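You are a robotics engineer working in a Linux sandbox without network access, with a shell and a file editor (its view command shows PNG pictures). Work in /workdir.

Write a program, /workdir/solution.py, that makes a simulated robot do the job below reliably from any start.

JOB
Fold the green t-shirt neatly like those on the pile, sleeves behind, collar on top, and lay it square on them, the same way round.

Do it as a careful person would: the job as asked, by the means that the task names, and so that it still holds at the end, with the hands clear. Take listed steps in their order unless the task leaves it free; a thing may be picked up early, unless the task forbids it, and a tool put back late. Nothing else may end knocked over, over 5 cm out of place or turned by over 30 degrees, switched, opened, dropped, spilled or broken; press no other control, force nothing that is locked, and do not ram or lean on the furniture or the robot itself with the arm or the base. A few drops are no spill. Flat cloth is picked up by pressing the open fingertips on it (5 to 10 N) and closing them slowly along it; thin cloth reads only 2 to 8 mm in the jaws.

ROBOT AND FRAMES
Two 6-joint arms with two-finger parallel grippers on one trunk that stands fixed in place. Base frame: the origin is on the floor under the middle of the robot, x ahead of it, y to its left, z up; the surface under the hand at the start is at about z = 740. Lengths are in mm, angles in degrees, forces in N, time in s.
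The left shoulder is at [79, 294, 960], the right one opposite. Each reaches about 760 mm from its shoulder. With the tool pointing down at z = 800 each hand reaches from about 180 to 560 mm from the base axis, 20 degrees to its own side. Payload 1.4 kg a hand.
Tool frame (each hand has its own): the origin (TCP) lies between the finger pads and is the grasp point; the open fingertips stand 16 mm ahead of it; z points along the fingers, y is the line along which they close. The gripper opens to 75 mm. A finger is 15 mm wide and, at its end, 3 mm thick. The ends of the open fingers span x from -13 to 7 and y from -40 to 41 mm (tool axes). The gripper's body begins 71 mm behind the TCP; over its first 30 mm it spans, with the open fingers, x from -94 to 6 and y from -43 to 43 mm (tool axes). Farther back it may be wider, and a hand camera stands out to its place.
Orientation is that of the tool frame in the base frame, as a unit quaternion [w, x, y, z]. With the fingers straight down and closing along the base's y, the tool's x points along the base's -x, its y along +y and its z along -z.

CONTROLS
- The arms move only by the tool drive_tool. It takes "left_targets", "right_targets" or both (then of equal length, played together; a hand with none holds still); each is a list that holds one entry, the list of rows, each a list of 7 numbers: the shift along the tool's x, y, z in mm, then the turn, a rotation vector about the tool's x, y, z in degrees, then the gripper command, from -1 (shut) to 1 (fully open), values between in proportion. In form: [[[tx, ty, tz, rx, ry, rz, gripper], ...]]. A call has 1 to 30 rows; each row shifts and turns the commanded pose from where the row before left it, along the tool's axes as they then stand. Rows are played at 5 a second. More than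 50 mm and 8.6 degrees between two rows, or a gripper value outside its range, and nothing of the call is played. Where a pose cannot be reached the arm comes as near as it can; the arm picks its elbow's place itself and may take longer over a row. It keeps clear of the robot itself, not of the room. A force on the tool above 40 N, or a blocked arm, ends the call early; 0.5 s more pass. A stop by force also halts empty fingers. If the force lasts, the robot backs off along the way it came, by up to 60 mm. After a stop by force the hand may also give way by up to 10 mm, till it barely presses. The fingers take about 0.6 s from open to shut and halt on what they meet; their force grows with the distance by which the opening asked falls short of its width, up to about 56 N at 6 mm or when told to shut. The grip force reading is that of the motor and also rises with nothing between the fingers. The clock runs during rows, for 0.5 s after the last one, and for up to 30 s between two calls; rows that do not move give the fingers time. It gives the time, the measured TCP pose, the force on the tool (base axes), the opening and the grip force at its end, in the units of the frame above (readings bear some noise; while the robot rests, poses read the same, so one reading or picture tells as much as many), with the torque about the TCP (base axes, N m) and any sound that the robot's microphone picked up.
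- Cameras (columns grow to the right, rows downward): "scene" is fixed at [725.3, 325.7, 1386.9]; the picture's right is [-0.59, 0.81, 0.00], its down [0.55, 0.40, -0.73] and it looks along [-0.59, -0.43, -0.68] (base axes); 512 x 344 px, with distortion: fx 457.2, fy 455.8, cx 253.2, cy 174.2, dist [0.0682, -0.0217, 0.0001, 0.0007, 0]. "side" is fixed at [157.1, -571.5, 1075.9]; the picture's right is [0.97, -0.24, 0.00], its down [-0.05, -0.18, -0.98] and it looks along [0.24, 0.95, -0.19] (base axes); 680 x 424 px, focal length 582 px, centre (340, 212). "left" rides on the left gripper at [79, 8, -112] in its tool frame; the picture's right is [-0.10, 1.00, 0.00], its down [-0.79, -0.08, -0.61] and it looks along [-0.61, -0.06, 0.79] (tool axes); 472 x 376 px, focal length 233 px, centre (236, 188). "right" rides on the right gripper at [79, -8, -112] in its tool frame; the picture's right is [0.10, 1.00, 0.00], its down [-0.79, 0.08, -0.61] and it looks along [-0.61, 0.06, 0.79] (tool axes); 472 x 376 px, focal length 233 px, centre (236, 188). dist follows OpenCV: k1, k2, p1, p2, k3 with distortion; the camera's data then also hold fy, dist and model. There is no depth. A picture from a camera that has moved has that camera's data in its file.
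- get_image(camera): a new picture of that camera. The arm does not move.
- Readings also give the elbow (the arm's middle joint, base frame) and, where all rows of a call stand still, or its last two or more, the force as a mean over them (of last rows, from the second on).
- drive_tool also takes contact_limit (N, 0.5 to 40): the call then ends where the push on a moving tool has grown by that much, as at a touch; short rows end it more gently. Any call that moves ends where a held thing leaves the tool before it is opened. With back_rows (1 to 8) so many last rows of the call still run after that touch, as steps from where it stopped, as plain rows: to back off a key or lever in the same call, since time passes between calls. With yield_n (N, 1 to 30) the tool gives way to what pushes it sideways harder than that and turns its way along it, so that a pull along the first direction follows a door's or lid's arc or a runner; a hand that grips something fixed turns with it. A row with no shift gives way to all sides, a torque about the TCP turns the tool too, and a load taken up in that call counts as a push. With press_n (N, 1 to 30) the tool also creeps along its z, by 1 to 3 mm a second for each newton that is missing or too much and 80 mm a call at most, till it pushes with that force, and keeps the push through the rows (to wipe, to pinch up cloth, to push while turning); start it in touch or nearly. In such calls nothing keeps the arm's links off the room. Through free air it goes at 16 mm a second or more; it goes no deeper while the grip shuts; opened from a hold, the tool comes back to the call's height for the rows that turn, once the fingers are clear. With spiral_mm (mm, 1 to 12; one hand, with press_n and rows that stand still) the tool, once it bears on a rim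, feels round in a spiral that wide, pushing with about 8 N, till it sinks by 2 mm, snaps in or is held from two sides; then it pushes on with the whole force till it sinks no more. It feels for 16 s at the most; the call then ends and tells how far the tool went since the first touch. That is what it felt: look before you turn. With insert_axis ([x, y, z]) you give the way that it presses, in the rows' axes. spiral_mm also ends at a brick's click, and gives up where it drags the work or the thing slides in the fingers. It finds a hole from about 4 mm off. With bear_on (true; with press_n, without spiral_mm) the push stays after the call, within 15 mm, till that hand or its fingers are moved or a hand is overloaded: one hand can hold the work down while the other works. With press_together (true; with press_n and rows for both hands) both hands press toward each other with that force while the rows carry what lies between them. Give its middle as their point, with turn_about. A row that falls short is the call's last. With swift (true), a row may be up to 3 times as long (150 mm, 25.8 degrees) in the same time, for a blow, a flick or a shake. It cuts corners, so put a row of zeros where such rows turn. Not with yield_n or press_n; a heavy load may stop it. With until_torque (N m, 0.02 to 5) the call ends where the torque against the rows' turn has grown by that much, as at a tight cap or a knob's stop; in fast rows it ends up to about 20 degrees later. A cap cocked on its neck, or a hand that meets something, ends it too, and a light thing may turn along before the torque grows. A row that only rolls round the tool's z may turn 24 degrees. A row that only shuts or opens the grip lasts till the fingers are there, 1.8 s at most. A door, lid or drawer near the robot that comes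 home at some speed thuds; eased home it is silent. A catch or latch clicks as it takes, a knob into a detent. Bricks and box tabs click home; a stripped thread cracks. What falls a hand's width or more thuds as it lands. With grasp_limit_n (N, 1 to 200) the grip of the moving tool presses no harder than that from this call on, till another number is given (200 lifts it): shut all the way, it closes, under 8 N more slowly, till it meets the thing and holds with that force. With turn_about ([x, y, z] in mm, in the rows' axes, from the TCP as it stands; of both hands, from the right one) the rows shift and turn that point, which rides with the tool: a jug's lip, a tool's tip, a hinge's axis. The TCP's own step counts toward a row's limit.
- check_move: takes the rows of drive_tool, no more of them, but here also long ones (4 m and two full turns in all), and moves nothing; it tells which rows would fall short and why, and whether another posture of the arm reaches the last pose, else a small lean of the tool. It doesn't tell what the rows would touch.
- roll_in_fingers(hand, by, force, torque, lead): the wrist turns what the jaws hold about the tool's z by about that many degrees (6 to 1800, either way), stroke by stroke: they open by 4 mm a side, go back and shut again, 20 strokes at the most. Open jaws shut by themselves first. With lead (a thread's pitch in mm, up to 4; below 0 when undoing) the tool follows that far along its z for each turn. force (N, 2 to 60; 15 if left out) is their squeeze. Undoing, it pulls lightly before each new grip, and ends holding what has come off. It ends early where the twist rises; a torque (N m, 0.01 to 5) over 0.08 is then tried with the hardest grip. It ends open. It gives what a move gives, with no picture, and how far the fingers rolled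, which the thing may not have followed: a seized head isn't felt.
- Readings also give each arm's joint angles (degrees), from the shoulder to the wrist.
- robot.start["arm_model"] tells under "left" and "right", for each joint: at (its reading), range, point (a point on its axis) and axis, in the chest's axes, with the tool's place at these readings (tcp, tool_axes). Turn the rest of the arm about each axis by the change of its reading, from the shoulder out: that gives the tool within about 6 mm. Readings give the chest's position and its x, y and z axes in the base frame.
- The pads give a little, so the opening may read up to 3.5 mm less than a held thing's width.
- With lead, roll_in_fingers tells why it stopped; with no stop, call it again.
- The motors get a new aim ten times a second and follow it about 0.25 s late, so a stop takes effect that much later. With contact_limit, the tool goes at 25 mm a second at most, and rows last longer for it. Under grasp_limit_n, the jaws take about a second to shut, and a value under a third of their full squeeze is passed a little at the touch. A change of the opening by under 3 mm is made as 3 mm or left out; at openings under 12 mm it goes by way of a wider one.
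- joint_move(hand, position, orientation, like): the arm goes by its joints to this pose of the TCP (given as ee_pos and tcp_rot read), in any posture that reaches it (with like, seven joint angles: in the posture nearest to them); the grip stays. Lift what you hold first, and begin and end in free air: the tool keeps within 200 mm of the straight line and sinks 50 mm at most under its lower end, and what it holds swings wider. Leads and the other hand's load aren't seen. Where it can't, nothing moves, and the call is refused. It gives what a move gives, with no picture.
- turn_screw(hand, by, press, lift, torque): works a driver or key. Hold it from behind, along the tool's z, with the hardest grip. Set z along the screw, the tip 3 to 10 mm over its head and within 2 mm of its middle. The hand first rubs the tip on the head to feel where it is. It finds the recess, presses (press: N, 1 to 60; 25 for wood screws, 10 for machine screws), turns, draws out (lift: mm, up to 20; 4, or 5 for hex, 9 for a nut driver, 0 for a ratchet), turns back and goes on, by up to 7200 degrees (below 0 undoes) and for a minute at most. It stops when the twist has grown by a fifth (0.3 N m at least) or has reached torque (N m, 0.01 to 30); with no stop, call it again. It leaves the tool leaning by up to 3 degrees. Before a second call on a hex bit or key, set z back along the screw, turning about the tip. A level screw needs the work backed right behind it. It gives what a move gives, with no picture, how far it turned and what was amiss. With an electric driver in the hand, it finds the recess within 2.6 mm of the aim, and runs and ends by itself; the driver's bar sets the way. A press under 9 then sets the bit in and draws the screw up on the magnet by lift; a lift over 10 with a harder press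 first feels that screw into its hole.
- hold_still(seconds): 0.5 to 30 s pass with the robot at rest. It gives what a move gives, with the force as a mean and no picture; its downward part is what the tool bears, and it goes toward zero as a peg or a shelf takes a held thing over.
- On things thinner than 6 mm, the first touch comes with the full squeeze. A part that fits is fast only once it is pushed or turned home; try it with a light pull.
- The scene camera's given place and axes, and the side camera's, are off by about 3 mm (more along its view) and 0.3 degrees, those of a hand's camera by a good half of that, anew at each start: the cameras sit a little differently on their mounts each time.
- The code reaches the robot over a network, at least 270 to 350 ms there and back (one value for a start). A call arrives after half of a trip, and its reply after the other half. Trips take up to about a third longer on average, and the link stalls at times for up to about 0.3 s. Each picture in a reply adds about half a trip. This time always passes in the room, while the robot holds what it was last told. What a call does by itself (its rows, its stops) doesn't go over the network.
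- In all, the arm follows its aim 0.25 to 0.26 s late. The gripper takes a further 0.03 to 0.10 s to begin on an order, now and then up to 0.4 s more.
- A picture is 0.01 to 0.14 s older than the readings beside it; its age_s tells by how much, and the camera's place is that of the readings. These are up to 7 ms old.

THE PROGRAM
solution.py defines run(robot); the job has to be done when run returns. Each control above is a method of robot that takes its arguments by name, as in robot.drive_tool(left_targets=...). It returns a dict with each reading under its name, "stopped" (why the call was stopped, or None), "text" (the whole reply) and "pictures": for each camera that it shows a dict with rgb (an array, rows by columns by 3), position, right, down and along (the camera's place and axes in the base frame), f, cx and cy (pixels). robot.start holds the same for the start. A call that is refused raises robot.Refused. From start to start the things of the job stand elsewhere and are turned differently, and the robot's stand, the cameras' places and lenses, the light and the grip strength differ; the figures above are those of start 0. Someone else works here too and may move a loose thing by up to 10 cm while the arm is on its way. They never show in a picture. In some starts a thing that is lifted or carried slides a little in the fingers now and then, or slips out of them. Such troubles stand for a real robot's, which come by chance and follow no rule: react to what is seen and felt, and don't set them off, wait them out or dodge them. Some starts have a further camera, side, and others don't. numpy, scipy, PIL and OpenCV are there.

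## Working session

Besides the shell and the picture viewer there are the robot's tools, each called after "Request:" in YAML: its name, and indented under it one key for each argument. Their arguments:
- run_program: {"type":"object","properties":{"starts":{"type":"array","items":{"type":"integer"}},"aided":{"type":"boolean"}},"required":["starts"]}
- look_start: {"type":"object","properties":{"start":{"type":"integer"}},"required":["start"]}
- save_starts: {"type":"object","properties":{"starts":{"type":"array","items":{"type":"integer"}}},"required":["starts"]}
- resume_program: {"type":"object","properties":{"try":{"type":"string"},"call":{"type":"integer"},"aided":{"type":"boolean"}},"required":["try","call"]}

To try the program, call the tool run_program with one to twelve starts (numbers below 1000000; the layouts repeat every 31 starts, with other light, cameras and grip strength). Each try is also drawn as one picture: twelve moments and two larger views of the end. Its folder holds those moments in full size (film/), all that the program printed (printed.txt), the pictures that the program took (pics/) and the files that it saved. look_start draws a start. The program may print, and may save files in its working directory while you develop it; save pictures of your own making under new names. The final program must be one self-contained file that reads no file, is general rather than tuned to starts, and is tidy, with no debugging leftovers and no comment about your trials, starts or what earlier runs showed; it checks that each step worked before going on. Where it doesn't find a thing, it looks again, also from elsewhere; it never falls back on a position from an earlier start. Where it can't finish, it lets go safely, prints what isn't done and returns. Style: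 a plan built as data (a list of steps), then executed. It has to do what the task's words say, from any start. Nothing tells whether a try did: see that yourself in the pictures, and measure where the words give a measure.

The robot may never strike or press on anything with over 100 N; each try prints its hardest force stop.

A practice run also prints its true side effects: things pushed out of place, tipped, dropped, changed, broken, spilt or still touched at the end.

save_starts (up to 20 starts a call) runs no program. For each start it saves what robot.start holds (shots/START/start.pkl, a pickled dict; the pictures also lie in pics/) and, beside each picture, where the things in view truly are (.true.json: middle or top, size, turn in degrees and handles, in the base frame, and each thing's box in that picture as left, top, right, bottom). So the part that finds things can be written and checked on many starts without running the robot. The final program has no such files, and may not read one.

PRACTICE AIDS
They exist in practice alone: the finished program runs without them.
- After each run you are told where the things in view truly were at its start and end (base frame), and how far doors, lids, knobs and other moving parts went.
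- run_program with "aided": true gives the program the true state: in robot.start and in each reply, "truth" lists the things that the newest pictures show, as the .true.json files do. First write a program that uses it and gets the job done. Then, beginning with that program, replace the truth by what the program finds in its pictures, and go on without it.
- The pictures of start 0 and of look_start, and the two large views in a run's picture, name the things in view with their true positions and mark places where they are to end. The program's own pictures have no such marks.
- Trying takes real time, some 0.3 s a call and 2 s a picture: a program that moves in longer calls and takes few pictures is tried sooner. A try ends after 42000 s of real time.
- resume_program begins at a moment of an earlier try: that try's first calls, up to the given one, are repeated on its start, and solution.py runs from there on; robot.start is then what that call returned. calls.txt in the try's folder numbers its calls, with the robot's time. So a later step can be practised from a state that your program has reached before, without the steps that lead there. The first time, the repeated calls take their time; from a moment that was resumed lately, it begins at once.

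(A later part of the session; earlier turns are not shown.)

```bash
cd /workdir && cat src/a_kin.py src/c_eyes.py
```

```text
import copy

import cv2
import numpy as np
from scipy import ndimage as ndi
from scipy.spatial import cKDTree
from scipy.spatial.transform import Rotation as Rot

# ---------------------------------------------------------------- the robot's geometry

HANDS = ("left", "right")
SIGN = {"left": 1.0, "right": -1.0}
OTHER = {"left": "right", "right": "left"}
LOW = np.array([-148., -88., 2., -88., 2., -118.])
HIGH = np.array([173., 118., 175., 88., 178., 118.])
WRIST_TO_TCP = np.array([44., 0., 166.3])
TIP = 16.                        # the fingertips stand this far ahead of the TCP
TABLE_Z = 740.
STAND = (170., 800., 430.)       # the robot's own stand: front, underside, half width
UP = np.array([0., 0., 1.])


class Trouble(Exception):
    """A step has gone wrong; the text says how."""


class Again(Trouble):
    """Nothing is spoilt, but the step has to start over from a new look."""


def unit(v):
    v = np.asarray(v, float)
    return v / max(np.linalg.norm(v), 1e-9)


def excess(value):
    return np.clip(value, 0, None)


def heading(v):
    return float(np.degrees(np.arctan2(v[1], v[0])))


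def compass(deg):
    return np.array([np.cos(np.radians(deg)), np.sin(np.radians(deg))])


def spin(deg):
    c, s = compass(deg)
    return np.array([[c, -s], [s, c]])


def wrap(deg, period=360.):
    return (deg + period / 2) % period - period / 2


def quat(q):
    return Rot.from_quat([q[1], q[2], q[3], q[0]]).as_matrix()


def turn(axis, deg):
    x, y, z = unit(axis)
    K = np.array([[0, -z, y], [z, 0, -x], [-y, x, 0]])
    a = np.radians(deg)
    return np.eye(3) + np.sin(a) * K + (1 - np.cos(a)) * K @ K


def rotvec(R):
    return Rot.from_matrix(R).as_rotvec(degrees=True)


def tool(yaw=0., lean=0., toward=None):
    """Fingers down, turned by yaw about the vertical, then with the tips leant toward a heading."""
    c, s = compass(yaw if toward is None else toward)
    return turn([s, -c, 0], lean) @ turn(UP, yaw) @ np.diag([-1., 1., -1.])


def shoulder(hand):
    return np.array([60., 300. * SIGN[hand], 960.])


def fk(hand, q):
    s = SIGN[hand]
    a2, a3, a4 = np.radians(np.cumsum(q[1:4]))
    r = 20 + 264 * np.sin(a2) + 245 * np.sin(a3) - 60 * np.cos(a3) + 74 * np.sin(a4)
    h = 264 * np.cos(a2) + 245 * np.cos(a3) + 60 * np.sin(a3) + 74 * np.cos(a4)
    Z = turn(UP, -s * q[0])
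    R = Z @ turn([0, 1, 0], np.degrees(a4)) @ turn([1, 0, 0], -s * (q[4] - 90)) @ turn(UP, -s * q[5])
    return shoulder(hand) + Z @ [r, 0, h] + R @ WRIST_TO_TCP, R


def ik(hand, p, R):
    """The joint angles for a TCP pose (or many sets of axes), and the mm of stretch that the arm has to spare."""
    s = SIGN[hand]
    w = np.asarray(p, float) - R @ WRIST_TO_TCP - shoulder(hand)
    az = np.arctan2(w[..., 1], w[..., 0])
    c, n = np.cos(az)[..., None], np.sin(az)[..., None]
    rad, lat, up = c * R[..., 0, :] + n * R[..., 1, :], c * R[..., 1, :] - n * R[..., 0, :], R[..., 2, :]
    a4 = (np.arctan2(rad[..., 2], up[..., 2]) + np.pi / 2) % (2 * np.pi) - np.pi / 2
    x0 = np.cos(a4)[..., None] * rad - np.sin(a4)[..., None] * up
    q5 = np.pi / 2 + s * np.arcsin(np.clip(lat[..., 2], -1, 1))
    q6 = -s * np.arctan2(-x0[..., 1], x0[..., 0])
    r, h = np.hypot(w[..., 0], w[..., 1]) - 20 - 74 * np.sin(a4), w[..., 2] - 74 * np.cos(a4)
    d, l1, l2 = np.hypot(r, h), 264., np.hypot(245., 60.)
    e = np.arccos(np.clip((d * d - l1 * l1 - l2 * l2) / (2 * l1 * l2), -1, 1))
    q2 = np.arctan2(r, h) - np.arctan2(l2 * np.sin(e), l1 + l2 * np.cos(e))
    q3 = e + np.arctan2(60., 245.)
    return np.degrees(np.stack([-s * az, q2, q3, a4 - q2 - q3, q5, q6], -1)), l1 + l2 - d


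def sag(hand, q):
    """What gravity adds to the joint readings: the shoulder gives, and the wrist's play is taken up."""
    a2, a3, a4 = np.radians(np.cumsum(q[1:4]))
    out = (264 * np.sin(a2) * 2.7 + (245 * np.sin(a3) - 60 * np.cos(a3)) * 2.1) / 1000
    side = -np.sin(np.radians(q[4] - 90)) * np.cos(a4)
    return np.array([0, .42 * out, 0, .25 * np.tanh(6 * np.sin(a4)), -.33 * np.tanh(5 * side), 0])


def skeleton(hand, p, R):
    """Points along the arm, from the shoulder to the TCP, for a pose or for many sets of axes."""
    q = ik(hand, p, R)[0]
    a2, a3, a4 = np.moveaxis(np.radians(np.cumsum(q[..., 1:4], -1)), -1, 0)
    out = 20 + np.cumsum([0 * a2, 264 * np.sin(a2), -60 * np.cos(a3), 245 * np.sin(a3), 74 * np.sin(a4)], 0)
    up = np.cumsum([0 * a2, 264 * np.cos(a2), 60 * np.sin(a3), 245 * np.cos(a3), 74 * np.cos(a4)], 0)
    c, s = compass(-SIGN[hand] * q[..., 0])
    joints = np.array([*shoulder(hand) + np.stack([c * out, s * out, up], -1), p + R @ [-44, 0, -80], p + 0 * R[..., 0]])
    return np.moveaxis(np.concatenate(np.linspace(joints[:-1], joints[1:], 6)), 0, -2)


def clearance(hand, p, R, other):
    """How near the arm comes to the other arm's skeleton."""
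    return cKDTree(other).query(skeleton(hand, p, R))[0].min(-1)


def reach(hand, xy):
    return float(np.linalg.norm(np.asarray(xy, float)[:2] - shoulder(hand)[:2]))


# ---------------------------------------------------------------- pictures

# Outline of the open left gripper in its own camera, as slopes of the rays; the right one is its mirror image.
OWN_FINGERS = (np.array([(172, 160), (178, 178), (177, 300), (238, 298), (240, 270), (308, 265), (297, 150),
                         (322, 175), (395, 225), (432, 275), (385, 340), (385, 400), (115, 400), (115, 335),
                         (66, 275), (110, 230), (152, 192)]) - [236., 188.]) / 233.4


class View:
    """One picture, with its camera's data and its colours measured against the table's wood."""

    def __init__(self, name, pic, wood):
        self.name, self.rgb = name, np.asarray(pic["rgb"])[..., :3]
        self.f = np.array([pic["f"], pic.get("fy", pic["f"])], float)
        self.centre = np.array([pic["cx"], pic["cy"]], float) - .5
        self.dist = np.asarray(pic.get("dist", np.zeros(5)), float)
        u, _, vt = np.linalg.svd(np.array([pic["right"], pic["down"], pic["along"]], float).T)
        self.told = self.pose = (np.array(pic["position"], float), u @ vt)
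        a, b, light = self.chroma()
        woody = (a > .1) & (b < -.2) & (light > 50)
        if name not in wood and woody.sum() > 3000:
            wood[name] = (float(np.median(a[woody])), float(np.median(b[woody])))
        self.wood = wood.get(name, (.25, -.35))

    def chroma(self):
        im = cv2.GaussianBlur(self.rgb.astype(np.float32), (0, 0), .7) + 4
        return np.log(im[..., 0] / im[..., 1]), np.log(im[..., 2] / im[..., 1]), im[..., 1]

    def unblocked(self):
        m = np.zeros(self.rgb.shape[:2], np.uint8)
        if self.name in HANDS:
            cv2.fillPoly(m, [np.int32(OWN_FINGERS * [SIGN[self.name], 1] * self.f + self.centre)], 1)
            m = cv2.dilate(m, np.ones((15, 15), np.uint8))
        return m == 0

    def classes(self):
        """Masks of wood, green cloth and yellow print."""
        a, b, light = self.chroma()
        a, b, free = a - self.wood[0], b - self.wood[1], self.unblocked()
        yellow = (b < -.22) & (a > -.22) & (light > 40) & free
        wood = (a > -.17) & (b - .7 * a < .2) & (light > 20) & ~yellow & free
        green = (a <= -.17) & (b + 1.1 * a < -.1) & (b < .24) & (light > 14) & ~yellow & free
        return wood, green, yellow

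    def rays(self, uv):
        """Unit rays in the camera's frame."""
        if len(uv) == 0:
            return np.zeros((0, 3))
        K = np.array([[self.f[0], 0, self.centre[0]], [0, self.f[1], self.centre[1]], [0, 0, 1]])
        xy = cv2.undistortPoints(np.asarray(uv, float).reshape(-1, 1, 2), K, self.dist)[:, 0]
        d = np.c_[xy, np.ones(len(xy))]
        return d / np.linalg.norm(d, axis=1, keepdims=True)

    def project(self, points):
        d = (points - self.pose[0].astype(points.dtype)) @ self.pose[1].astype(points.dtype)
        z = np.maximum(d[..., 2], 1)
        x, y = d[..., 0] / z, d[..., 1] / z
        r = np.minimum(x * x + y * y, 1.5)
        k1, k2, p1, p2, k3 = map(float, self.dist)
        x, y = x * k + 2 * p1 * x * y + p2 * (r + 2 * x * x), y * k + p1 * (r + 2 * y * y) + 2 * p2 * x * y
        uv = np.stack([x * float(self.f[0]) + float(self.centre[0]), y * float(self.f[1]) + float(self.centre[1])], -1)
        uv[(d[..., 2] < 20) | (r >= 1.5) & bool(self.dist.any())] = -99
        return uv

    def table_edges(self):
        """Rays to points on the rim of the wood, and to points one pixel outside them."""
        wood, green, yellow = self.classes()
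        wood = cv2.morphologyEx(np.uint8(wood), cv2.MORPH_OPEN, np.ones((5, 5), np.uint8))
        n, label, stats, _ = cv2.connectedComponentsWithStats(wood)
        wood = np.isin(label, [i for i in range(1, n) if stats[i, 4] > 1500])
        green = cv2.morphologyEx(np.uint8(green), cv2.MORPH_OPEN, np.ones((4, 4), np.uint8))
        bad = cv2.dilate(green | np.uint8(~self.unblocked()), np.ones((9, 9), np.uint8)) > 0
        bad[:5] = bad[-5:] = bad[:, :5] = bad[:, -5:] = True
        P, N = [np.zeros((0, 2))], [np.zeros((0, 2))]
        for c in cv2.findContours(np.uint8(wood), cv2.RETR_EXTERNAL, cv2.CHAIN_APPROX_NONE)[0]:
            c = c[:, 0]
            ahead, behind = np.roll(c, -6, 0), np.roll(c, 6, 0)
            span = np.linalg.norm(ahead - behind, axis=1)
            k = (np.linalg.norm(ahead + behind - 2 * c, axis=1) < 2.5) & (span > 8) & ~bad[c[:, 1], c[:, 0]]
            k &= np.arange(len(c)) % 6 == 0
            P.append(c[k])
            N.append((ahead - behind)[k][:, ::-1] * [-1, 1] / span[k, None])
        P, N, steps = np.vstack(P), np.vstack(N), np.arange(-4, 4.01, .25)
        im = cv2.GaussianBlur(self.rgb.astype(np.float32), (0, 0), .7)
        warm = im[..., 0] - im[..., 2] * np.exp(self.wood[0] - self.wood[1] - .46)
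        across = P[:, None] + N[:, None] * steps[:, None]
        profile = sum(ndi.map_coordinates(warm, (across + N[:, None, ::-1] * [j, -j]).T[::-1], order=1).T
                      for j in (-2, 0, 2))
        fall = np.clip(-np.gradient(profile, axis=1), 0, None)
        fall = np.clip(fall - .5 * fall.max(1, keepdims=True, initial=0), 0, None) + 1e-9
        P = P + N * ((fall * steps).sum(1) / fall.sum(1))[:, None]
        return self.rays(P), self.rays(P + N)


class Rig:
    """The hidden errors of arms and cameras, found by fitting the table's four edges in many pictures."""

    # near, far, right and left edge and turn of the table; per arm six joints and the camera's mount; scene camera
    PRIOR = np.r_[np.zeros(5), np.tile([0, -.1, 0, 0, 0, 0, 0, 0, 0, 0, 0, 0], 2), np.zeros(6)]
    SPREAD = np.r_[99, 99, 99, 99, .3, np.tile([.25, .5, .6, 2, 2, 4, 1, 1, 1, .12, .12, .12], 2), 2, 2, 2, .2, .2, .2]

    def __init__(self, start):
        self.x, self.wood, self.mount = self.PRIOR.copy(), {}, {}
        for h in HANDS:
            c, A = View(h, start["pictures"][h], self.wood).told
            R = quat(start[h + "_tcp_rot"])
            self.mount[h] = (R.T @ (c - start[h + "_ee_pos"]), R.T @ A)

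    @property
    def table(self):
        return self.x[:4]

    def offsets(self, hand):
        return self.x[5:11] if hand == "left" else self.x[17:23]

    def true_joints(self, hand, q):
        return q + self.offsets(hand) + sag(hand, q)

    def read_joints(self, hand, q):
        q = q - self.offsets(hand)
        return q - sag(hand, q)

    def view(self, name, pic):
        v = View(name, pic, self.wood)
        if name in HANDS:
            R = v.told[1] @ self.mount[name][1].T
            q = ik(name, v.told[0] - R @ self.mount[name][0], R)[0]
            v.joints = q + sag(name, q)
        v.own = {"left": np.r_[5:17], "right": np.r_[17:29]}.get(name, np.r_[29:35])
        v.pose = self.camera(v, self.x[v.own])
        return v

    def camera(self, v, z):
        if v.name not in HANDS:
            return v.told[0] + z[:3], turn(z[3:], np.linalg.norm(z[3:])) @ v.told[1]
        p, R = fk(v.name, v.joints + z[:6])
        place, axes = self.mount[v.name]
        return p + R @ (place + z[6:9]), R @ turn(z[9:], np.linalg.norm(z[9:])) @ axes

    @staticmethod
    def outside(pose, rays, table):
        """By what angle each ray passes outside each of the table's four edges."""
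        Z = turn(UP, table[4])
        at = np.array([[table[0] - 500, 0, 0], [table[1] - 500, 0, 0], [0, table[2], 0], [0, table[3], 0]]) @ Z.T
        along = np.array([Z[:, 1], -Z[:, 1], -Z[:, 0], Z[:, 0]])
        n = np.cross(along, at + [500, 0, TABLE_Z] - pose[0])
        return rays @ pose[1].T @ (n / np.linalg.norm(n, axis=1, keepdims=True)).T

    @staticmethod
    def on_table(pose, rays):
        d = rays @ pose[1].T
        return pose[0][:2] + d[:, :2] * ((TABLE_Z - pose[0][2]) / np.minimum(d[:, 2], -1e-3))[:, None]

    def fit(self, views):
        """Returns the share of rim points that the fit explains."""
        seen = [(v, *v.table_edges()) for v in views]
        seen = [s for s in seen if len(s[1]) > 5]
        if len(seen) < 6:
            return 0.
        at = np.vstack([self.on_table(v.told, d) for v, d, _ in seen])
        out = np.vstack([self.on_table(v.told, e) for v, _, e in seen]) - at
        out /= np.linalg.norm(out, axis=1, keepdims=True) + 1e-9
        x = self.PRIOR.copy()
        for k, (axis, sign) in enumerate(((0, -1), (0, 1), (1, -1), (1, 1))):
            beyond = ((at - [500, 0])[:, axis] * sign > 200) & (np.abs(at).max(1) < 1200)
            side = at[(out[:, axis] * sign > .8) & beyond, axis]
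            if len(side) < 10:
                return 0.
            x[k] = side[np.argmax((np.abs(side[:, None] - side) < 30).sum(1))]
        prior = x.copy()
        for scale in (30, 20, 15, 10, 7, 5, 3, 2, 1.5, 1, 1, .7, .7, .7):
            H, g, misses = np.diag(self.SPREAD ** -2.), (x - prior) / self.SPREAD ** 2, []
            for v, d, e in seen:
                used = np.r_[0:5, v.own]
                z = x[used]
                pose = self.camera(v, z[5:])
                r = v.f[0] * self.outside(pose, d, z)
                facing = v.f[0] * self.outside(pose, e, z) - r
                miss = np.abs(r) + 1e3 * (facing < .5 * np.abs(facing).max())
                spot = self.on_table(pose, d)
                passing = spot + (pose[0][:2] - spot) * (STAND[1] - TABLE_Z) / (pose[0][2] - TABLE_Z)
                hidden = (passing[:, 0] < STAND[0] + 8) & (np.abs(passing[:, 1]) < STAND[2] + 20)
                rows, edge = np.arange(len(d)), miss.argmin(1)
                miss, r = miss[rows, edge], r[rows, edge]
                w = (1 + (miss / scale) ** 2) ** -2 / max(scale, 1) ** 2 * np.where(hidden, .01, 1)
                J = np.array([v.f[0] * self.outside(self.camera(v, z[5:] + dz[5:]), d, z + dz)[rows, edge] - r
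                              for dz in np.eye(len(z)) * 1e-3]).T * 1e3
                H[np.ix_(used, used)] += J.T @ (J * w[:, None])
                g[used] += J.T @ (w * r)
                misses.append(miss[~hidden])
            x -= np.linalg.solve(H, g)
        self.x = x
        for v in views:
            v.pose = self.camera(v, x[v.own])
        return float(np.mean(np.concatenate(misses) < 1.))


class TopView:
    """Several pictures laid together on a level plane; rows run toward the robot, columns to its right."""

    CELL, X0, Y0, SHAPE = 2., 960., 760., (430, 830)

    def __init__(self, views, table, z=TABLE_Z + 3):
        rows, cols = np.indices(self.SHAPE, dtype=np.float32)
        grid = np.stack([self.X0 - self.CELL * rows, self.Y0 - self.CELL * cols, np.full_like(rows, z)], -1)
        X, Y = grid[..., 0], grid[..., 1]
        self.table = (X > table[0] - 10) & (X < table[1]) & (Y > table[2] - 30) & (Y < table[3] + 10)
        votes = np.zeros(self.SHAPE + (3,), np.float32)
        for v in views:
            inner = cv2.distanceTransform(np.pad(np.uint8(v.unblocked()), 1), cv2.DIST_L2, 3)[1:-1, 1:-1]
            layers = np.dstack([*v.classes(), np.minimum(inner / 10, 1)]).astype(np.float32)
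            layers = cv2.remap(layers, v.project(grid), None, cv2.INTER_LINEAR)
            ray = grid - np.float32(v.pose[0])
            far = np.linalg.norm(ray, axis=-1)
            weight = layers[..., 3] * (np.abs(ray[..., 2]) / far) ** 6 * (2.2 * v.f[0] / far) ** 2
            votes += np.float32(weight[..., None] * layers[..., :3])
        wood, cloth = votes[..., 0], votes[..., 1] + votes[..., 2]
        self.seen = wood + cloth > .02
        mask = np.uint8((cloth > 1.3 * wood) & (cloth > .01) & self.table)
        mask = cv2.morphologyEx(mask, cv2.MORPH_CLOSE, disc(3))
        self.cloth = cv2.morphologyEx(np.uint8(ndi.binary_fill_holes(mask)), cv2.MORPH_OPEN, disc(2)) > 0
        self.print = (votes[..., 2] > .4 * (wood + cloth)) & ndi.binary_erosion(self.cloth, iterations=3)

    def covers(self, eye, height):
        """What the cloth may hide if it stands this high, seen by an eye at a place and a height over the plane."""
        maps = [cv2.getRotationMatrix2D(tuple(self.cell(eye[:2])), 0, eye[2] / max(eye[2] - dz, 30))
                for dz in np.linspace(0, height, 5)]
        return np.any([cv2.warpAffine(np.uint8(self.cloth), M, self.SHAPE[::-1]) for M in maps], axis=0)

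    @classmethod
    def cell(cls, xy):
        """Column and row of points."""
        xy = np.asarray(xy, float)
        return np.stack([cls.Y0 - xy[..., 1], cls.X0 - xy[..., 0]], -1) / cls.CELL

    @classmethod
    def place(cls, cells):
        cells = np.asarray(cells, float)
        return np.stack([cls.X0 - cls.CELL * cells[..., 1], cls.Y0 - cls.CELL * cells[..., 0]], -1)


def disc(radius):
    return cv2.getStructuringElement(cv2.MORPH_ELLIPSE, (2 * radius + 1, 2 * radius + 1))
```

```bash
cd /workdir && cat src/d_arms.py src/e_cloth.py
```

```text
# ---------------------------------------------------------------- moving

# Outer points of the gripper's body and camera (tool axes), and the leans that a carrying hand may take.
BODY = np.array([(100, 0, -112), (85, 0, -90), (-94, 50, -71), (-94, -50, -71), (6, 50, -71), (6, -50, -71),
                 (-44, 70, -110), (-44, -70, -110), (-90, 0, -200), (0, 0, -240)], float)
LEANS = np.array([(a, b, 0) for a in np.arange(-96, 97, 8.) for b in np.arange(-96, 97, 8.) if np.hypot(a, b) < 97])
LEANING = Rot.from_rotvec(LEANS, degrees=True).as_matrix()
GIVES = np.array([0, 12, -12, 25, -25, 45, -45, 80, -80])       # by which its yaw may give way
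ARMS_APART = 156.           # the least distance between the two arms' middle lines


def slack(hand, p, R):
    """How comfortably the arm takes this pose, clear of table and stand; below zero it cannot."""
    q, spare = ik(hand, p, R)
    wrist = np.asarray(p, float) - R @ WRIST_TO_TCP - shoulder(hand)
    body = np.asarray(p, float)[..., None, :] + BODY @ np.swapaxes(R, -1, -2)
    over_stand = np.maximum(body[..., 0] - STAND[0], body[..., 2] - STAND[1] - 55)
    room = np.minimum(body[..., 2] - TABLE_Z, over_stand).min(-1) - 10
    return np.min([spare / 2, (q - LOW).min(-1), (HIGH - q).min(-1), 110 - np.abs(q[..., 0]), room / 2,
                   np.hypot(wrist[..., 0], wrist[..., 1]) / 4 - 20], axis=0)


def crowding(distance):
    """The cost of the arms coming this near to each other."""
    return 2 * excess(ARMS_APART + 6 - distance) + .8 * excess(ARMS_APART + 26 - distance)


def steer(hand, R, points, yaws, others=None, slant=0., arms=None):
    """Tool axes along a path of the fingertips, as upright and as steady as reach allows. Where the other hand carries too,
    the cloth's line between them keeps the direction in the fingers that it had when pinched at this slant.
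    arms: the other arm's skeleton at each point, to keep clear of."""
    last, cost, trail = R[None], np.zeros(1), []
    for k, (p, yaw) in enumerate(zip(points, yaws)):
        tools = np.concatenate([LEANING @ tool(yaw + give) for give in GIVES])
        own = (np.add.outer(.8 * np.abs(GIVES), np.linalg.norm(LEANS, axis=1) / 3).ravel()
               + 4 * excess(6 - slack(hand, p - TIP * tools[..., 2], tools)) ** 2)
        if others is not None:
            line, span = unit(others[k] - p), np.linalg.norm(others[k] - p)
            askew = np.degrees(np.arccos(np.clip(tools @ (line @ tool(yaw, slant)) @ line, -1, 1)))
            own += askew * 150 / span + 3 * excess(tools @ [-44, 0, -80 - TIP] @ line - (span - ARMS_APART) / 2)
        best = np.argsort(own)[:700]
        tools, own = tools[best], own[best]
        if arms is not None:
            own = own + crowding(clearance(hand, p - TIP * tools[..., 2], tools, arms[k]))
        swing = np.degrees(np.arccos(np.clip((tools.reshape(-1, 9) @ last.reshape(-1, 9).T - 1) / 2, -1, 1)))
        total = cost + swing ** 2 / 8
        trail.append((tools, total.argmin(1)))
        last, cost = tools, total.min(1) + own
    k, axes = int(cost.argmin()), []
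    for tools, before in trail[::-1]:
        axes.append(tools[k])
        k = before[k]
    return axes[::-1]


def yaw_of(R):
    """The tool's turn about the vertical, its lean taken out."""
    upright = turn(np.cross(R[:, 2], -UP), np.degrees(np.arccos(np.clip(-R[2, 2], -1, 1)))) @ R
    return heading(-upright[:, 0])


def blend(a, b, share):
    """The pose part of the way from a to b."""
    r = rotvec(a[1].T @ b[1])
    return a[0] + share * (b[0] - a[0]), a[1] @ turn(r, share * np.linalg.norm(r))


class Arms:
    """Drives both arms in true base coordinates, through the rig's calibration."""

    def __init__(self, robot, rig):
        self.robot, self.rig, self.reply = robot, rig, robot.start
        self.sent = {h: self.read(h) for h in HANDS}
        self.grip = {h: 1. for h in HANDS}
        self.slant = {h: 0. for h in HANDS}

    def read(self, hand):
        return np.array(self.reply[hand + "_ee_pos"], float), quat(self.reply[hand + "_tcp_rot"])

    def true(self, hand, pose):
        return fk(hand, self.rig.true_joints(hand, ik(hand, *pose)[0]))

    def at(self, hand):
        return self.true(hand, self.read(hand))

    def aim(self, hand):
        return self.true(hand, self.sent[hand])

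    def gap(self, hand):
        return float(self.reply[hand + "_finger_gap"])

    def force(self, hand):
        return np.array(self.reply[hand + "_ft_force"], float)

    def command(self, hand, p, R):
        q = self.rig.read_joints(hand, ik(hand, p, R)[0])
        return fk(hand, np.clip(q, LOW + [1, 1, 16, 1, 1, 1], HIGH - 1))

    def play(self, paths, **options):
        """paths: for each hand a list of (commanded place, axes, grip), one a row. False if it ended early."""
        count = max(len(path) for path in paths.values())
        for first in range(0, count, 30):
            rows = {}
            for h, path in paths.items():
                rows[h + "_targets"] = [[]]
                for p, R, g in (path + [path[-1]] * (count - len(path)))[first:first + 30]:
                    p0, R0 = self.sent[h]
                    rows[h + "_targets"][0].append([float(v) for v in (*R0.T @ (p - p0), *rotvec(R0.T @ R), g)])
                    self.sent[h], self.grip[h] = (p, R), g
            self.reply = self.robot.drive_tool(**rows, **options)
            if self.reply["stopped"] or "out of reach" in self.reply["text"]:
                self.sent.update({h: self.read(h) for h in paths})
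                return False
        return True

    @staticmethod
    def cut(starts, between, step, angle):
        """Cuts a move into as few rows as keep every hand within a row's limits."""
        def size(a, b):
            return max(max(np.linalg.norm(b[h][0] - a[h][0]) / step,
                           np.linalg.norm(rotvec(a[h][1].T @ b[h][1])) / angle) for h in starts)

        shares = np.linspace(0, 1, 9)
        fine = [starts] + [{h: between(h, t) for h in starts} for t in shares[1:]]
        length = np.cumsum([0] + [size(a, b) + 1e-6 for a, b in zip(fine, fine[1:])])
        rows, last = [], starts
        for t in np.interp(np.linspace(0, length[-1], int(1.02 * length[-1]) + 2)[1:], length, shares):
            row = {h: between(h, t) for h in starts}
            parts = int(size(last, row) / 1.03) + 1
            rows += [{h: (*blend(last[h], row[h], (i + 1) / parts), row[h][2]) for h in starts} for i in range(parts)]
            last = row
        return {h: [row[h] for row in rows] for h in starts}

    def route(self, ways, step):
        """ways: for each hand equally many waypoints (true place, axes, grip or None)."""
        paths = {h: [] for h in ways}
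        last = {h: (*self.aim(h), self.grip[h]) for h in ways}
        for k in range(len(next(iter(ways.values())))):
            goal = {h: (np.asarray(w[k][0], float), w[k][1], last[h][2] if w[k][2] is None else w[k][2])
                    for h, w in ways.items()}

            def between(h, t):
                return (*self.command(h, *blend(last[h], goal[h], t)), goal[h][2])

            starts = {h: paths[h][-1] if paths[h] else self.sent[h] for h in ways}
            for h, rows in self.cut(starts, between, step, 8.2).items():
                paths[h] += rows
            last = goal
        return paths

    def move(self, ways, step=45.):
        return self.play(self.route(ways, step))

    def carry(self, tracks, step=45., grip=None, avoid=None):
        """tracks: for each hand equally many places (x, y, z) of the fingertips, each with a new yaw as a fourth
        number if it turns. A hand that goes alone keeps clear of the other arm, as it stands or as given."""
        marks = {}
        for h, track in tracks.items():
            p, R = self.aim(h)
            out = heading(p - shoulder(h))
            marks[h] = [np.r_[p + TIP * R[:, 2], out + wrap(yaw_of(R) - out)]]
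            for w in track:
                marks[h].append(np.r_[w, marks[h][-1][3]][:4])
        legs = np.max([np.linalg.norm(np.diff(m, axis=0) * [1, 1, 1, step / 8], axis=1) for m in marks.values()], 0)
        counts = np.ceil(legs / (2 * step) + 1e-6).astype(int)
        fine = {h: np.vstack([np.linspace(a, b, n + 1)[1:] for a, b, n in zip(m, m[1:], counts)])
                for h, m in marks.items()}
        ways = {}
        for h in list(fine) if len(fine) == 1 else ["left", "right", "left"]:
            f, o = fine[h], OTHER[h]
            if o in fine:
                others, arms = fine[o][:, :3], [skeleton(o, p, R) for p, R, _ in ways[o]] if o in ways else None
            else:
                others, arms = None, [skeleton(o, *self.aim(o)) if avoid is None else avoid] * len(f)
            axes = steer(h, self.aim(h)[1], f[:, :3], f[:, 3], others, self.slant[h], arms)
            ways[h] = [(w[:3] - TIP * R[:, 2], R, grip) for w, R in zip(f, axes)]
        return self.move(ways, step * 1.05)

    def posture(self, goals, grip=1.):
        """Goes by the joints to the given readings."""
        now = {h: ik(h, *self.sent[h])[0] for h in goals}
        rows = self.cut({h: self.sent[h] for h in goals},
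                        lambda h, t: (*fk(h, now[h] + t * (np.array(goals[h]) - now[h])), grip), 80., 18.)
        return self.play(rows, swift=True)

    def look(self, camera):
        return self.rig.view(camera, self.robot.get_image(camera=camera)["pictures"][camera])


# ---------------------------------------------------------------- finding the shirts

# A flat t-shirt, from the middle of its lettering: to the side seams, the hem and the collar's peaks.
SEAM, HEM, PEAK = 240., 412., 266.


class Frame:
    """A place and a heading on the table; its own coordinates run ahead and to the left."""

    def __init__(self, origin, deg):
        self.origin, self.heading = np.array(origin, float), float(deg)

    def at(self, ahead, left=0.):
        return self.origin + spin(self.heading) @ [ahead, left]

    def local(self, points):
        return (points - self.origin) @ spin(self.heading)

    def box(self, length, width):
        return np.array([self.at(a * length / 2, b * width / 2) for a, b in ((1, 1), (1, -1), (-1, -1), (-1, 1))])


def outside_box(points, frame, length, width):
    """How far points lie outside an oblong; below zero they lie within it."""
    over = np.abs(frame.local(points)) - [length / 2, width / 2]
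    return np.linalg.norm(excess(over), axis=-1) + np.minimum(over.max(-1), 0)


class Blob:
    """A patch of cloth in a top view."""

    def __init__(self, mask):
        self.mask = mask
        self.points = TopView.place(np.argwhere(mask)[:, ::-1])
        self.area = len(self.points) * TopView.CELL ** 2
        self.middle = self.points.mean(0)
        rim = max(cv2.findContours(np.uint8(mask), cv2.RETR_EXTERNAL, cv2.CHAIN_APPROX_NONE)[0], key=len)
        self.rim = TopView.place(rim[:, 0])
        self.field = (ndi.distance_transform_edt(~mask) - ndi.distance_transform_edt(mask) + mask - .5) * TopView.CELL

    def outside(self, points):
        """How far points lie outside the cloth; below zero they lie on it."""
        cells = TopView.cell(points)
        return ndi.map_coordinates(self.field, [cells[..., 1], cells[..., 0]], order=1, mode="nearest")

    def extreme(self, deg, near=None, within=1e9):
        """The rim's farthest point toward a heading, if asked only among those near a place."""
        rim = self.rim if near is None else self.rim[np.linalg.norm(self.rim - near, axis=1) < within]
        if len(rim) == 0:
            raise Again("the cloth is not where it was expected")
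        far = rim @ compass(deg)
        return rim[far > far.max() - 1.5].mean(0)

    def long_axis(self):
        return heading(np.linalg.eigh(np.cov(self.points.T))[1][:, 1])


def patches(mask):
    """The patches of a mask that are large enough to be a shirt, the largest first."""
    label, count = ndi.label(mask)
    sizes = np.bincount(label.ravel(), minlength=count + 1)[1:] * TopView.CELL ** 2
    return [Blob(label == i + 1) for i in np.argsort(-sizes) if sizes[i] > 15000]


def footprint(corners):
    return cv2.fillPoly(np.zeros(TopView.SHAPE, np.uint8), [np.int32(np.round(TopView.cell(corners)))], 1) > 0


class Heap:
    """A dropped shirt: it tapers to a tip, and at its broad end a shoulder and a corner of the hem show."""

    def __init__(self, blob):
        def breadth(deg):
            ahead = blob.points @ compass(deg)
            return np.sum(ahead > ahead.max() - 110)

        pointed = min((blob.long_axis(), blob.long_axis() + 180), key=breadth)
        self.rim, self.tip = blob.rim, blob.extreme(pointed)
        self.axis = heading(blob.middle - self.tip)
        self.shoulder_out, self.hem_out = self.axis - 52, self.axis + 70
        self.shoulder = blob.extreme(self.shoulder_out, blob.middle + 190 * compass(self.axis - 25), 110)
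        self.hem = blob.extreme(self.hem_out, blob.middle + 145 * compass(self.axis + 58), 45)


def read_lettering(view, sign, z):
    """The line of white letters under the yellow sign on a shirt's chest, as a frame that heads for the collar;
    None if the picture does not show all of it."""
    near = sign + np.stack(np.mgrid[-140:140, -140:140], -1)
    uv = view.project(np.float32(np.dstack([near, np.full(near.shape[:2], z)])))
    seen = cv2.remap(np.uint8(view.unblocked()), uv, None, cv2.INTER_NEAREST) > 0
    blue = cv2.remap(np.float32(view.rgb[..., 2]), uv, None, cv2.INTER_LINEAR, borderMode=cv2.BORDER_REPLICATE) + 4
    ink = near[seen & (blue > 1.45 * cv2.morphologyEx(blue, cv2.MORPH_OPEN, disc(15)))]
    if len(ink) < 600:
        return None
    line = max((Frame(sign - below * compass(deg), deg) for deg in range(0, 360, 6) for below in (44, 54, 64)),
               key=lambda frame: np.sum(outside_box(ink[::5], frame, 24, 190) < 0))
    for _ in range(3):
        letters = ink[outside_box(ink, line, 36, 210) < 0]
        if len(letters) < 600:
            return None
        upward = heading(np.linalg.eigh(np.cov(letters.T))[1][:, 0])
        ends = np.percentile(line.local(letters), [1, 99], axis=0)
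        line = Frame(line.at(*ends.mean(0)), line.heading + wrap(upward - line.heading, 180))
    whole = seen[outside_box(near, line, 30, 190) < 0].all() and 140 < np.ptp(ends[:, 1]) < 195
    return line if whole else None


class Shirt(Frame):
    """A shirt that lies face up, whole or folded, measured from the middle of its lettering."""

    def __init__(self, blob, readings):
        upward = np.median([compass(line.heading) for line in readings], axis=0)
        super().__init__(np.median([line.origin for line in readings], axis=0), heading(upward))
        self.blob = blob

    def room(self, ahead, left, deg):
        """How far the cloth goes on from a point of the shirt, toward a heading against the collar's."""
        steps = np.arange(600.)
        beyond = self.blob.outside(self.at(ahead, left) + steps[:, None] * compass(self.heading + deg)) > 0
        return float(steps[beyond.argmax()])


class Oblong(Frame):
    """A folded shirt, or a pile of them: its middle, the heading of its collar, and its measures."""

    def __init__(self, blob, collar):
        super().__init__(blob.middle, collar)
        for band in (30, 10, 5):
            rim = self.local(blob.rim)
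            back, front = rim[:, 0].min(), rim[:, 0].max()
            flank = rim[(rim[:, 0] > back + 45) & (rim[:, 0] < front - 65)]
            self.sides = [self.line(flank[flank[:, 1] * sign > 0], band) for sign in (1, -1)]
            slope, offset = np.mean(self.sides, axis=0)
            rear = rim[(np.abs(rim[:, 1] - offset) < 90) & (rim[:, 0] < 0)]
            back = np.median(rear[:, 0]) if len(rear) else back
            self.origin, self.heading = self.at((back + front) / 2, offset), self.heading + np.degrees(np.arctan(slope))
        self.rim = rim = self.local(blob.rim)
        self.peaks = np.array([self.foremost(*sorted((30 * sign, 120 * sign))) for sign in (1, -1)])
        self.length = float(self.peaks[:, 0].mean() + (front - back) / 2)
        self.back, self.width = float(back - front) / 2, float(self.sides[0][1] - self.sides[1][1])
        self.neck = float(self.peaks[:, 1].mean())
        self.dip = float(self.peaks[:, 0].mean() - self.foremost(self.neck - 12, self.neck + 12)[0])
        self.fill = blob.area / (self.length * self.width)

    @staticmethod
    def line(points, band):
        if len(points) < 20:
            raise Again("the folded shirt has no straight sides")
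        fit = np.polyfit(*points.T, 1)
        for _ in range(4):
            fit = np.polyfit(*points.T, 1, w=1 / np.hypot(1, (np.polyval(fit, points[:, 0]) - points[:, 1]) / band))
        return fit

    def foremost(self, right, left):
        rim = self.rim[(self.rim[:, 1] > right) & (self.rim[:, 1] < left)]
        if len(rim) == 0:
            raise Again("the folded shirt shows no collar")
        return rim[rim[:, 0] > rim[:, 0].max() - 1.5].mean(0)

    def placed(self, spot):
        """The same thing, expected at another spot."""
        other = copy.copy(self)
        other.origin, other.heading = spot.origin, spot.heading
        return other

    def outline(self, margin=0.):
        return self.box(self.length + 2 * margin, self.width + 2 * margin)

    def still_in(self, cloth):
        """Whether it lies where it lay, though other cloth may now touch it."""
        around = footprint(self.outline(30)) & ~footprint(self.outline(10))
        return cloth[footprint(self.outline(-10))].mean() > .96 and cloth[around].mean() < .3


def find_pile(cloth, last=None):
    """The neatest oblong in a mask, or the one nearest to where it last was; cloth that touches it is cut away."""
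    found = []
    for core in patches(cv2.morphologyEx(np.uint8(cloth), cv2.MORPH_OPEN, disc(35)) > 0):
        (col, row), (a, b), deg = cv2.minAreaRect(np.float32(TopView.cell(core.rim)))
        frame = Frame(TopView.place((col, row)), -90 - deg + (90 if b > a else 0))
        if core.area > .85 * a * b * TopView.CELL ** 2:
            box = frame.box(max(a, b) * TopView.CELL + 50, min(a, b) * TopView.CELL + 14)
            blob = patches(cloth & footprint(box))[0]
            found.append(max((Oblong(blob, wrap(frame.heading + flip)) for flip in (0, 180)),
                             key=lambda o: -abs(wrap(o.heading - last.heading)) if last else o.dip - abs(o.heading) / 9))
    found = [o for o in found if not last or np.linalg.norm(o.origin - last.origin) < 220]
    if not found:
        raise Again("the pile is not in sight")
    return max(found, key=lambda o: -np.linalg.norm(o.origin - last.origin) if last else o.fill)
```

```bash
cd /workdir && cat src/f_hands.py src/g_routes.py
```

```text
# ---------------------------------------------------------------- handling cloth

PARKED = [-25, 5, 75, 84, 90, 60]
FULL_REACH = 668.           # from a shoulder, for a hand that may lean as it likes
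NEAREST_X = 240.            # a hand keeps this far ahead of the trunk
HELD_GAP = 1.2              # the jaws read more than this on cloth
FINGERTIPS = np.array([(x, y, 0.) for x in (-13, 7) for y in (-30, 30)])


def tips_at(xy, z, R, grip=None):
    """The waypoint that puts the fingertips at a place."""
    return np.array([*xy, z]) - TIP * R[:, 2], R, grip


def pinch_axes(hand, xy, yaw, period=180., other=None):
    """Axes that close along the table, as near to yaw and as upright as reach and the other arm allow."""
    out = heading(xy - shoulder(hand)[:2])
    first = out - 110 + (yaw - out + 110) % 5
    y, lean = (a.ravel() for a in np.meshgrid(first + np.arange(0, 220, 5.), np.arange(-30, 51, 5.)))
    R = np.array([tool(*c) for c in zip(y, lean)])
    ease = np.min([slack(hand, np.array([*xy, TABLE_Z + dz]) - TIP * R[:, :, 2], R) for dz in (-3, 45)], 0)
    cost = np.abs(wrap(y - yaw, period)) + .7 * np.abs(lean) + .15 * np.abs(y - out) + 8 * np.clip(4 - ease, 0, None)
    if other is not None:
        cost += crowding(clearance(hand, np.array([*xy, TABLE_Z]) - TIP * R[:, :, 2], R, other))
    if ease.max() < 0:
        raise Trouble("the cloth is out of the %s hand's reach" % hand)
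    return R[np.where(ease < 0, np.inf, cost).argmin()]


def room_for(hand, xy, R):
    """The space that an arm takes as it comes down on a place."""
    return np.vstack([skeleton(hand, *tips_at(xy, TABLE_Z + dz, R)[:2]) for dz in (0, 55, 110)])


class Hands(Arms):
    """Pinching, carrying and laying down."""

    def holds(self, hand):
        return self.grip[hand] < -.9 and HELD_GAP < self.gap(hand) < 20

    def tips(self, hand):
        p, R = self.at(hand)
        return p + TIP * R[:, 2]

    def must(self, done):
        if not done and self.reply["stopped"]:
            raise Trouble("a move was stopped: %s" % self.reply["stopped"])

    def park(self, *hands):
        self.must(self.posture({h: PARKED for h in hands}))

    def hover(self, grasps, opening, z=TABLE_Z + 105):
        """grasps: for each hand the place and the axes that it is to come down with."""
        goals = {}
        for h, (xy, R) in grasps.items():
            p, out = tips_at(xy, z, R)[0], heading(xy - shoulder(h)[:2])
            if slack(h, p, R) < 3:
                R = steer(h, R, [np.r_[xy, z]], [out + wrap(yaw_of(R) - out)])[0]
            goals[h] = ik(h, *self.command(h, *tips_at(xy, z, R)[:2]))[0]
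        self.must(self.posture(goals, opening))

    def pinch(self, grasps, least=HELD_GAP, onward=(0., 0.)):
        """Presses the open fingertips on the cloth and closes them along it.
        If the jaws then read less than least, they try again, a step onward."""
        opening = {h: self.grip[h] for h in grasps}
        touch = {h: TABLE_Z + 3 - min(FINGERTIPS @ R[2]) for h, (_, R) in grasps.items()}
        self.slant.update({h: -np.degrees(np.arcsin(R[2, 0])) for h, (_, R) in grasps.items()})
        self.must(self.move({h: [tips_at(xy, touch[h] + dz, R) for dz in (40, 9)] for h, (xy, R) in grasps.items()}))
        grasps = {h: (xy + .8 * np.clip(xy - self.tips(h)[:2], -10, 10), R) for h, (xy, R) in grasps.items()}
        for attempt in range(3):
            ways = {}
            for h, (xy, R) in grasps.items():
                # The farther an arm is stretched, the softer it is, and the deeper it has to aim.
                z = touch[h] - np.clip((reach(h, xy) / 100) ** 2, 5, 15) * (1 + attempt / 4)
                ways[h] = [tips_at(xy, step, R) for step in np.linspace(touch[h] + 9, z, 4)[1:]]
                for k, share in enumerate(np.minimum(np.arange(1, 9) / 7, 1)):
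                    grip = opening[h] - share * (1 + opening[h])
                    ways[h].append(tips_at(xy, z, R @ turn(UP, .25 * (-1) ** k), grip))
            self.move(ways)
            enough = least if attempt < 2 else HELD_GAP
            grasps = {h: g for h, g in grasps.items() if not (self.holds(h) and self.gap(h) > enough)}
            if not grasps:
                return
            self.must(self.move({h: [tips_at(xy, touch[h] + dz, R, opening[h]) for dz in (-3, 0, 3, 9)]
                                 for h, (xy, R) in grasps.items()}))
            grasps = {h: (xy + onward, R) for h, (xy, R) in grasps.items()}
        raise Again("the fingers did not get hold of the cloth")

    def haul(self, tracks, avoid=None):
        """Carries cloth along the tracks and checks that it is still held."""
        done = self.carry(tracks, avoid=avoid)
        if not all(self.holds(h) for h in tracks):
            raise Trouble("the cloth slipped out of the fingers")
        self.must(done)

    def join(self, hand, grasp, opening, **options):
        """The other hand holds the cloth already; it leans out of the way, and this one pinches too."""
        held = OTHER[hand]
        self.haul({held: [(*self.tips(held)[:2], TABLE_Z + 16, yaw_of(self.aim(held)[1]))]}, room_for(hand, *grasp))
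        self.hover({hand: grasp}, opening)
        self.pinch({hand: grasp}, **options)

    def haul_pair(self, way, span, twist):
        """way: for the middle between the hands x, y, z and, unless zero, the heading;
        twist: each hand's yaw against the heading."""
        way = [(*w, 0)[:4] for w in way]
        self.haul({h: [(*Frame((x, y), deg).at(0, SIGN[h] * span / 2), z, deg + twist[h]) for x, y, z, deg in way]
                   for h in HANDS})

    def span(self):
        return float(np.linalg.norm(self.tips("left") - self.tips("right")))

    def stretch(self, middle, span, longest, twist):
        """Draws the hands apart until the cloth between them is taut; returns its length."""
        for span in np.arange(span, longest, 22.):
            if span - self.span() < 0:
                continue
            self.haul_pair([middle], span, twist)
            if span - self.span() > 24:
                return self.span()
        raise Trouble("the hands do not hold the two ends of one edge")

    def release(self, *hands, opening=-.2):
        self.must(self.move({h: [(self.aim(h)[0] + UP * dz, self.aim(h)[1], opening) for dz in (1.5, 3, 6, 70)]
                             for h in hands}))


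# ---------------------------------------------------------------- planning where things go

PINCH_REACH = 635.          # as far from its shoulder as a hand pinches well
CREASE = -94.               # the cross fold runs this far from the lettering
SIDE = 141.                 # the side folds run this far from the shirt's middle
SHOULDER = 214.             # there, this far above the lettering, the hem lies under the shoulder
TRAIL = 350.                # a dragged heap swings round a point this far behind the fingers
PUSH_CURVE = .26            # degrees a millimetre that a pushed pile follows the hand's turn


def plan_drag(heap, pile, near_edge):
    """By what to drag the heap's tip so that its shoulder comes within the right hand's reach, and where that ends."""
    points = np.vstack([heap.tip, heap.shoulder, heap.hem, heap.rim[::12]]) - heap.tip

    def dragged(shift):
        axis = heap.axis
        for _ in range(8):
            axis -= np.degrees(compass(axis + 90) @ shift / 8 / TRAIL)
        return heap.tip + shift + points @ spin(axis - heap.axis).T

    def cost(shift):
        tip, shoulder_at, hem, *rim = dragged(shift)
        return (np.linalg.norm(shift) / 8 + excess(reach("right", shoulder_at) - PINCH_REACH + 35)
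                + 2 * excess(max(NEAREST_X + 5, near_edge + 15) - hem[0])
                + 3 * excess(max(NEAREST_X + 15, near_edge + 30) - tip[0])
                + 5 * excess(25 - outside_box(np.array(rim), pile, pile.length, pile.width).min()))

    best = min((far * compass(heap.axis + off) for far in range(0, 281, 10) for off in range(130, 196, 5)), key=cost)
    return best, dragged(best)[1]


def plan_aside(held, heap, grasp):
    """Where the right hand takes the heap's shoulder, so that the left hand has room for its grasp."""
    def room(place):
        R = steer("right", held[1], [place], [yaw_of(held[1])])[0]
        return min(clearance("right", place - TIP * R[:, 2], R, skeleton("left", *tips_at(grasp[0], TABLE_Z + dz, grasp[1])[:2]))
                   for dz in (0, 105, 160))

    places = [np.r_[held[0][:2] + far * compass(heap.axis - 160), 935] for far in range(95, 350, 25)]
    return next((place for place in places if room(place) > ARMS_APART + 15), places[-1])


def plan_push(pile, home):
    """The poses of a pile pushed toward home. It goes square to its left edge and turns with the hand.
    Returns them with a measure of what is then left to wish for."""
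    t = np.linspace(0, 1, 13)
    change, bulge = (a.reshape(-1, 1) for a in np.meshgrid(np.arange(-50, 51, 2.), np.arange(-12, 31, 2.)))
    turned = pile.heading + change * t + 4 * bulge * t * (1 - t)
    steps = np.moveaxis(compass((turned[:, 1:] + turned[:, :-1]) / 2 - 90), 0, -1) / (len(t) - 1)
    way, wanted = steps.sum(1), home.origin - pile.origin
    length = excess(way @ wanted / (way ** 2).sum(1))
    miss = np.linalg.norm(wanted - way * length[:, None], axis=1)
    bend = np.abs(np.diff(turned)).max(1) * (len(t) - 1)
    cost = np.hypot(miss, 1.6 * (turned[:, -1] - home.heading)) + .05 * bend + 10 * excess(bend - PUSH_CURVE * length)
    k = int(cost.argmin())
    places = pile.origin + np.vstack([[0, 0], np.cumsum(steps[k], 0)]) * length[k]
    return [Frame(p, deg) for p, deg in zip(places, turned[k])], float(cost[k])


def halved_at(spot, near_edge):
    """Where the middle of the cross fold is to lie, beside a pile at this spot."""
    sleeve = Frame(spot.at(0, 195), min(spot.heading - 6, -17))
    x = max(near_edge + 35, NEAREST_X + 10)
    return Frame(sleeve.at((x - sleeve.at(0, SEAM - SIDE)[0]) / compass(sleeve.heading)[0], SEAM), sleeve.heading)


def awkwardness(spot, pile, near_edge):
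    """How badly a spot suits the pile: both hands have to reach over it, and over the shirt beside it."""
    corner = spot.at(-165, -120)
    return (2 * excess(reach("left", corner) - PINCH_REACH) + 3 * excess(NEAREST_X + 15 - corner[0])
            + 2 * excess(reach("right", halved_at(spot, near_edge).at(SHOULDER - CREASE, -SIDE)) - PINCH_REACH + 15)
            + abs(spot.heading + 10) + excess(near_edge - 10 - spot.box(pile.length, pile.width)[:, 0].min()))


def plan_staging(home, near_edge):
    """A spot that suits the pile, from which it can be pushed back home."""
    spots = [Frame((x, y), deg) for x in range(400, 521, 10) for y in range(-250, -99, 10) for deg in range(-18, 0, 4)]
    costs = np.array([awkwardness(spot, home, near_edge) for spot in spots])
    best = min(np.argsort(costs)[:200], key=lambda k: costs[k] + plan_push(spots[k], home)[1] / 2)
    return spots[best]
```

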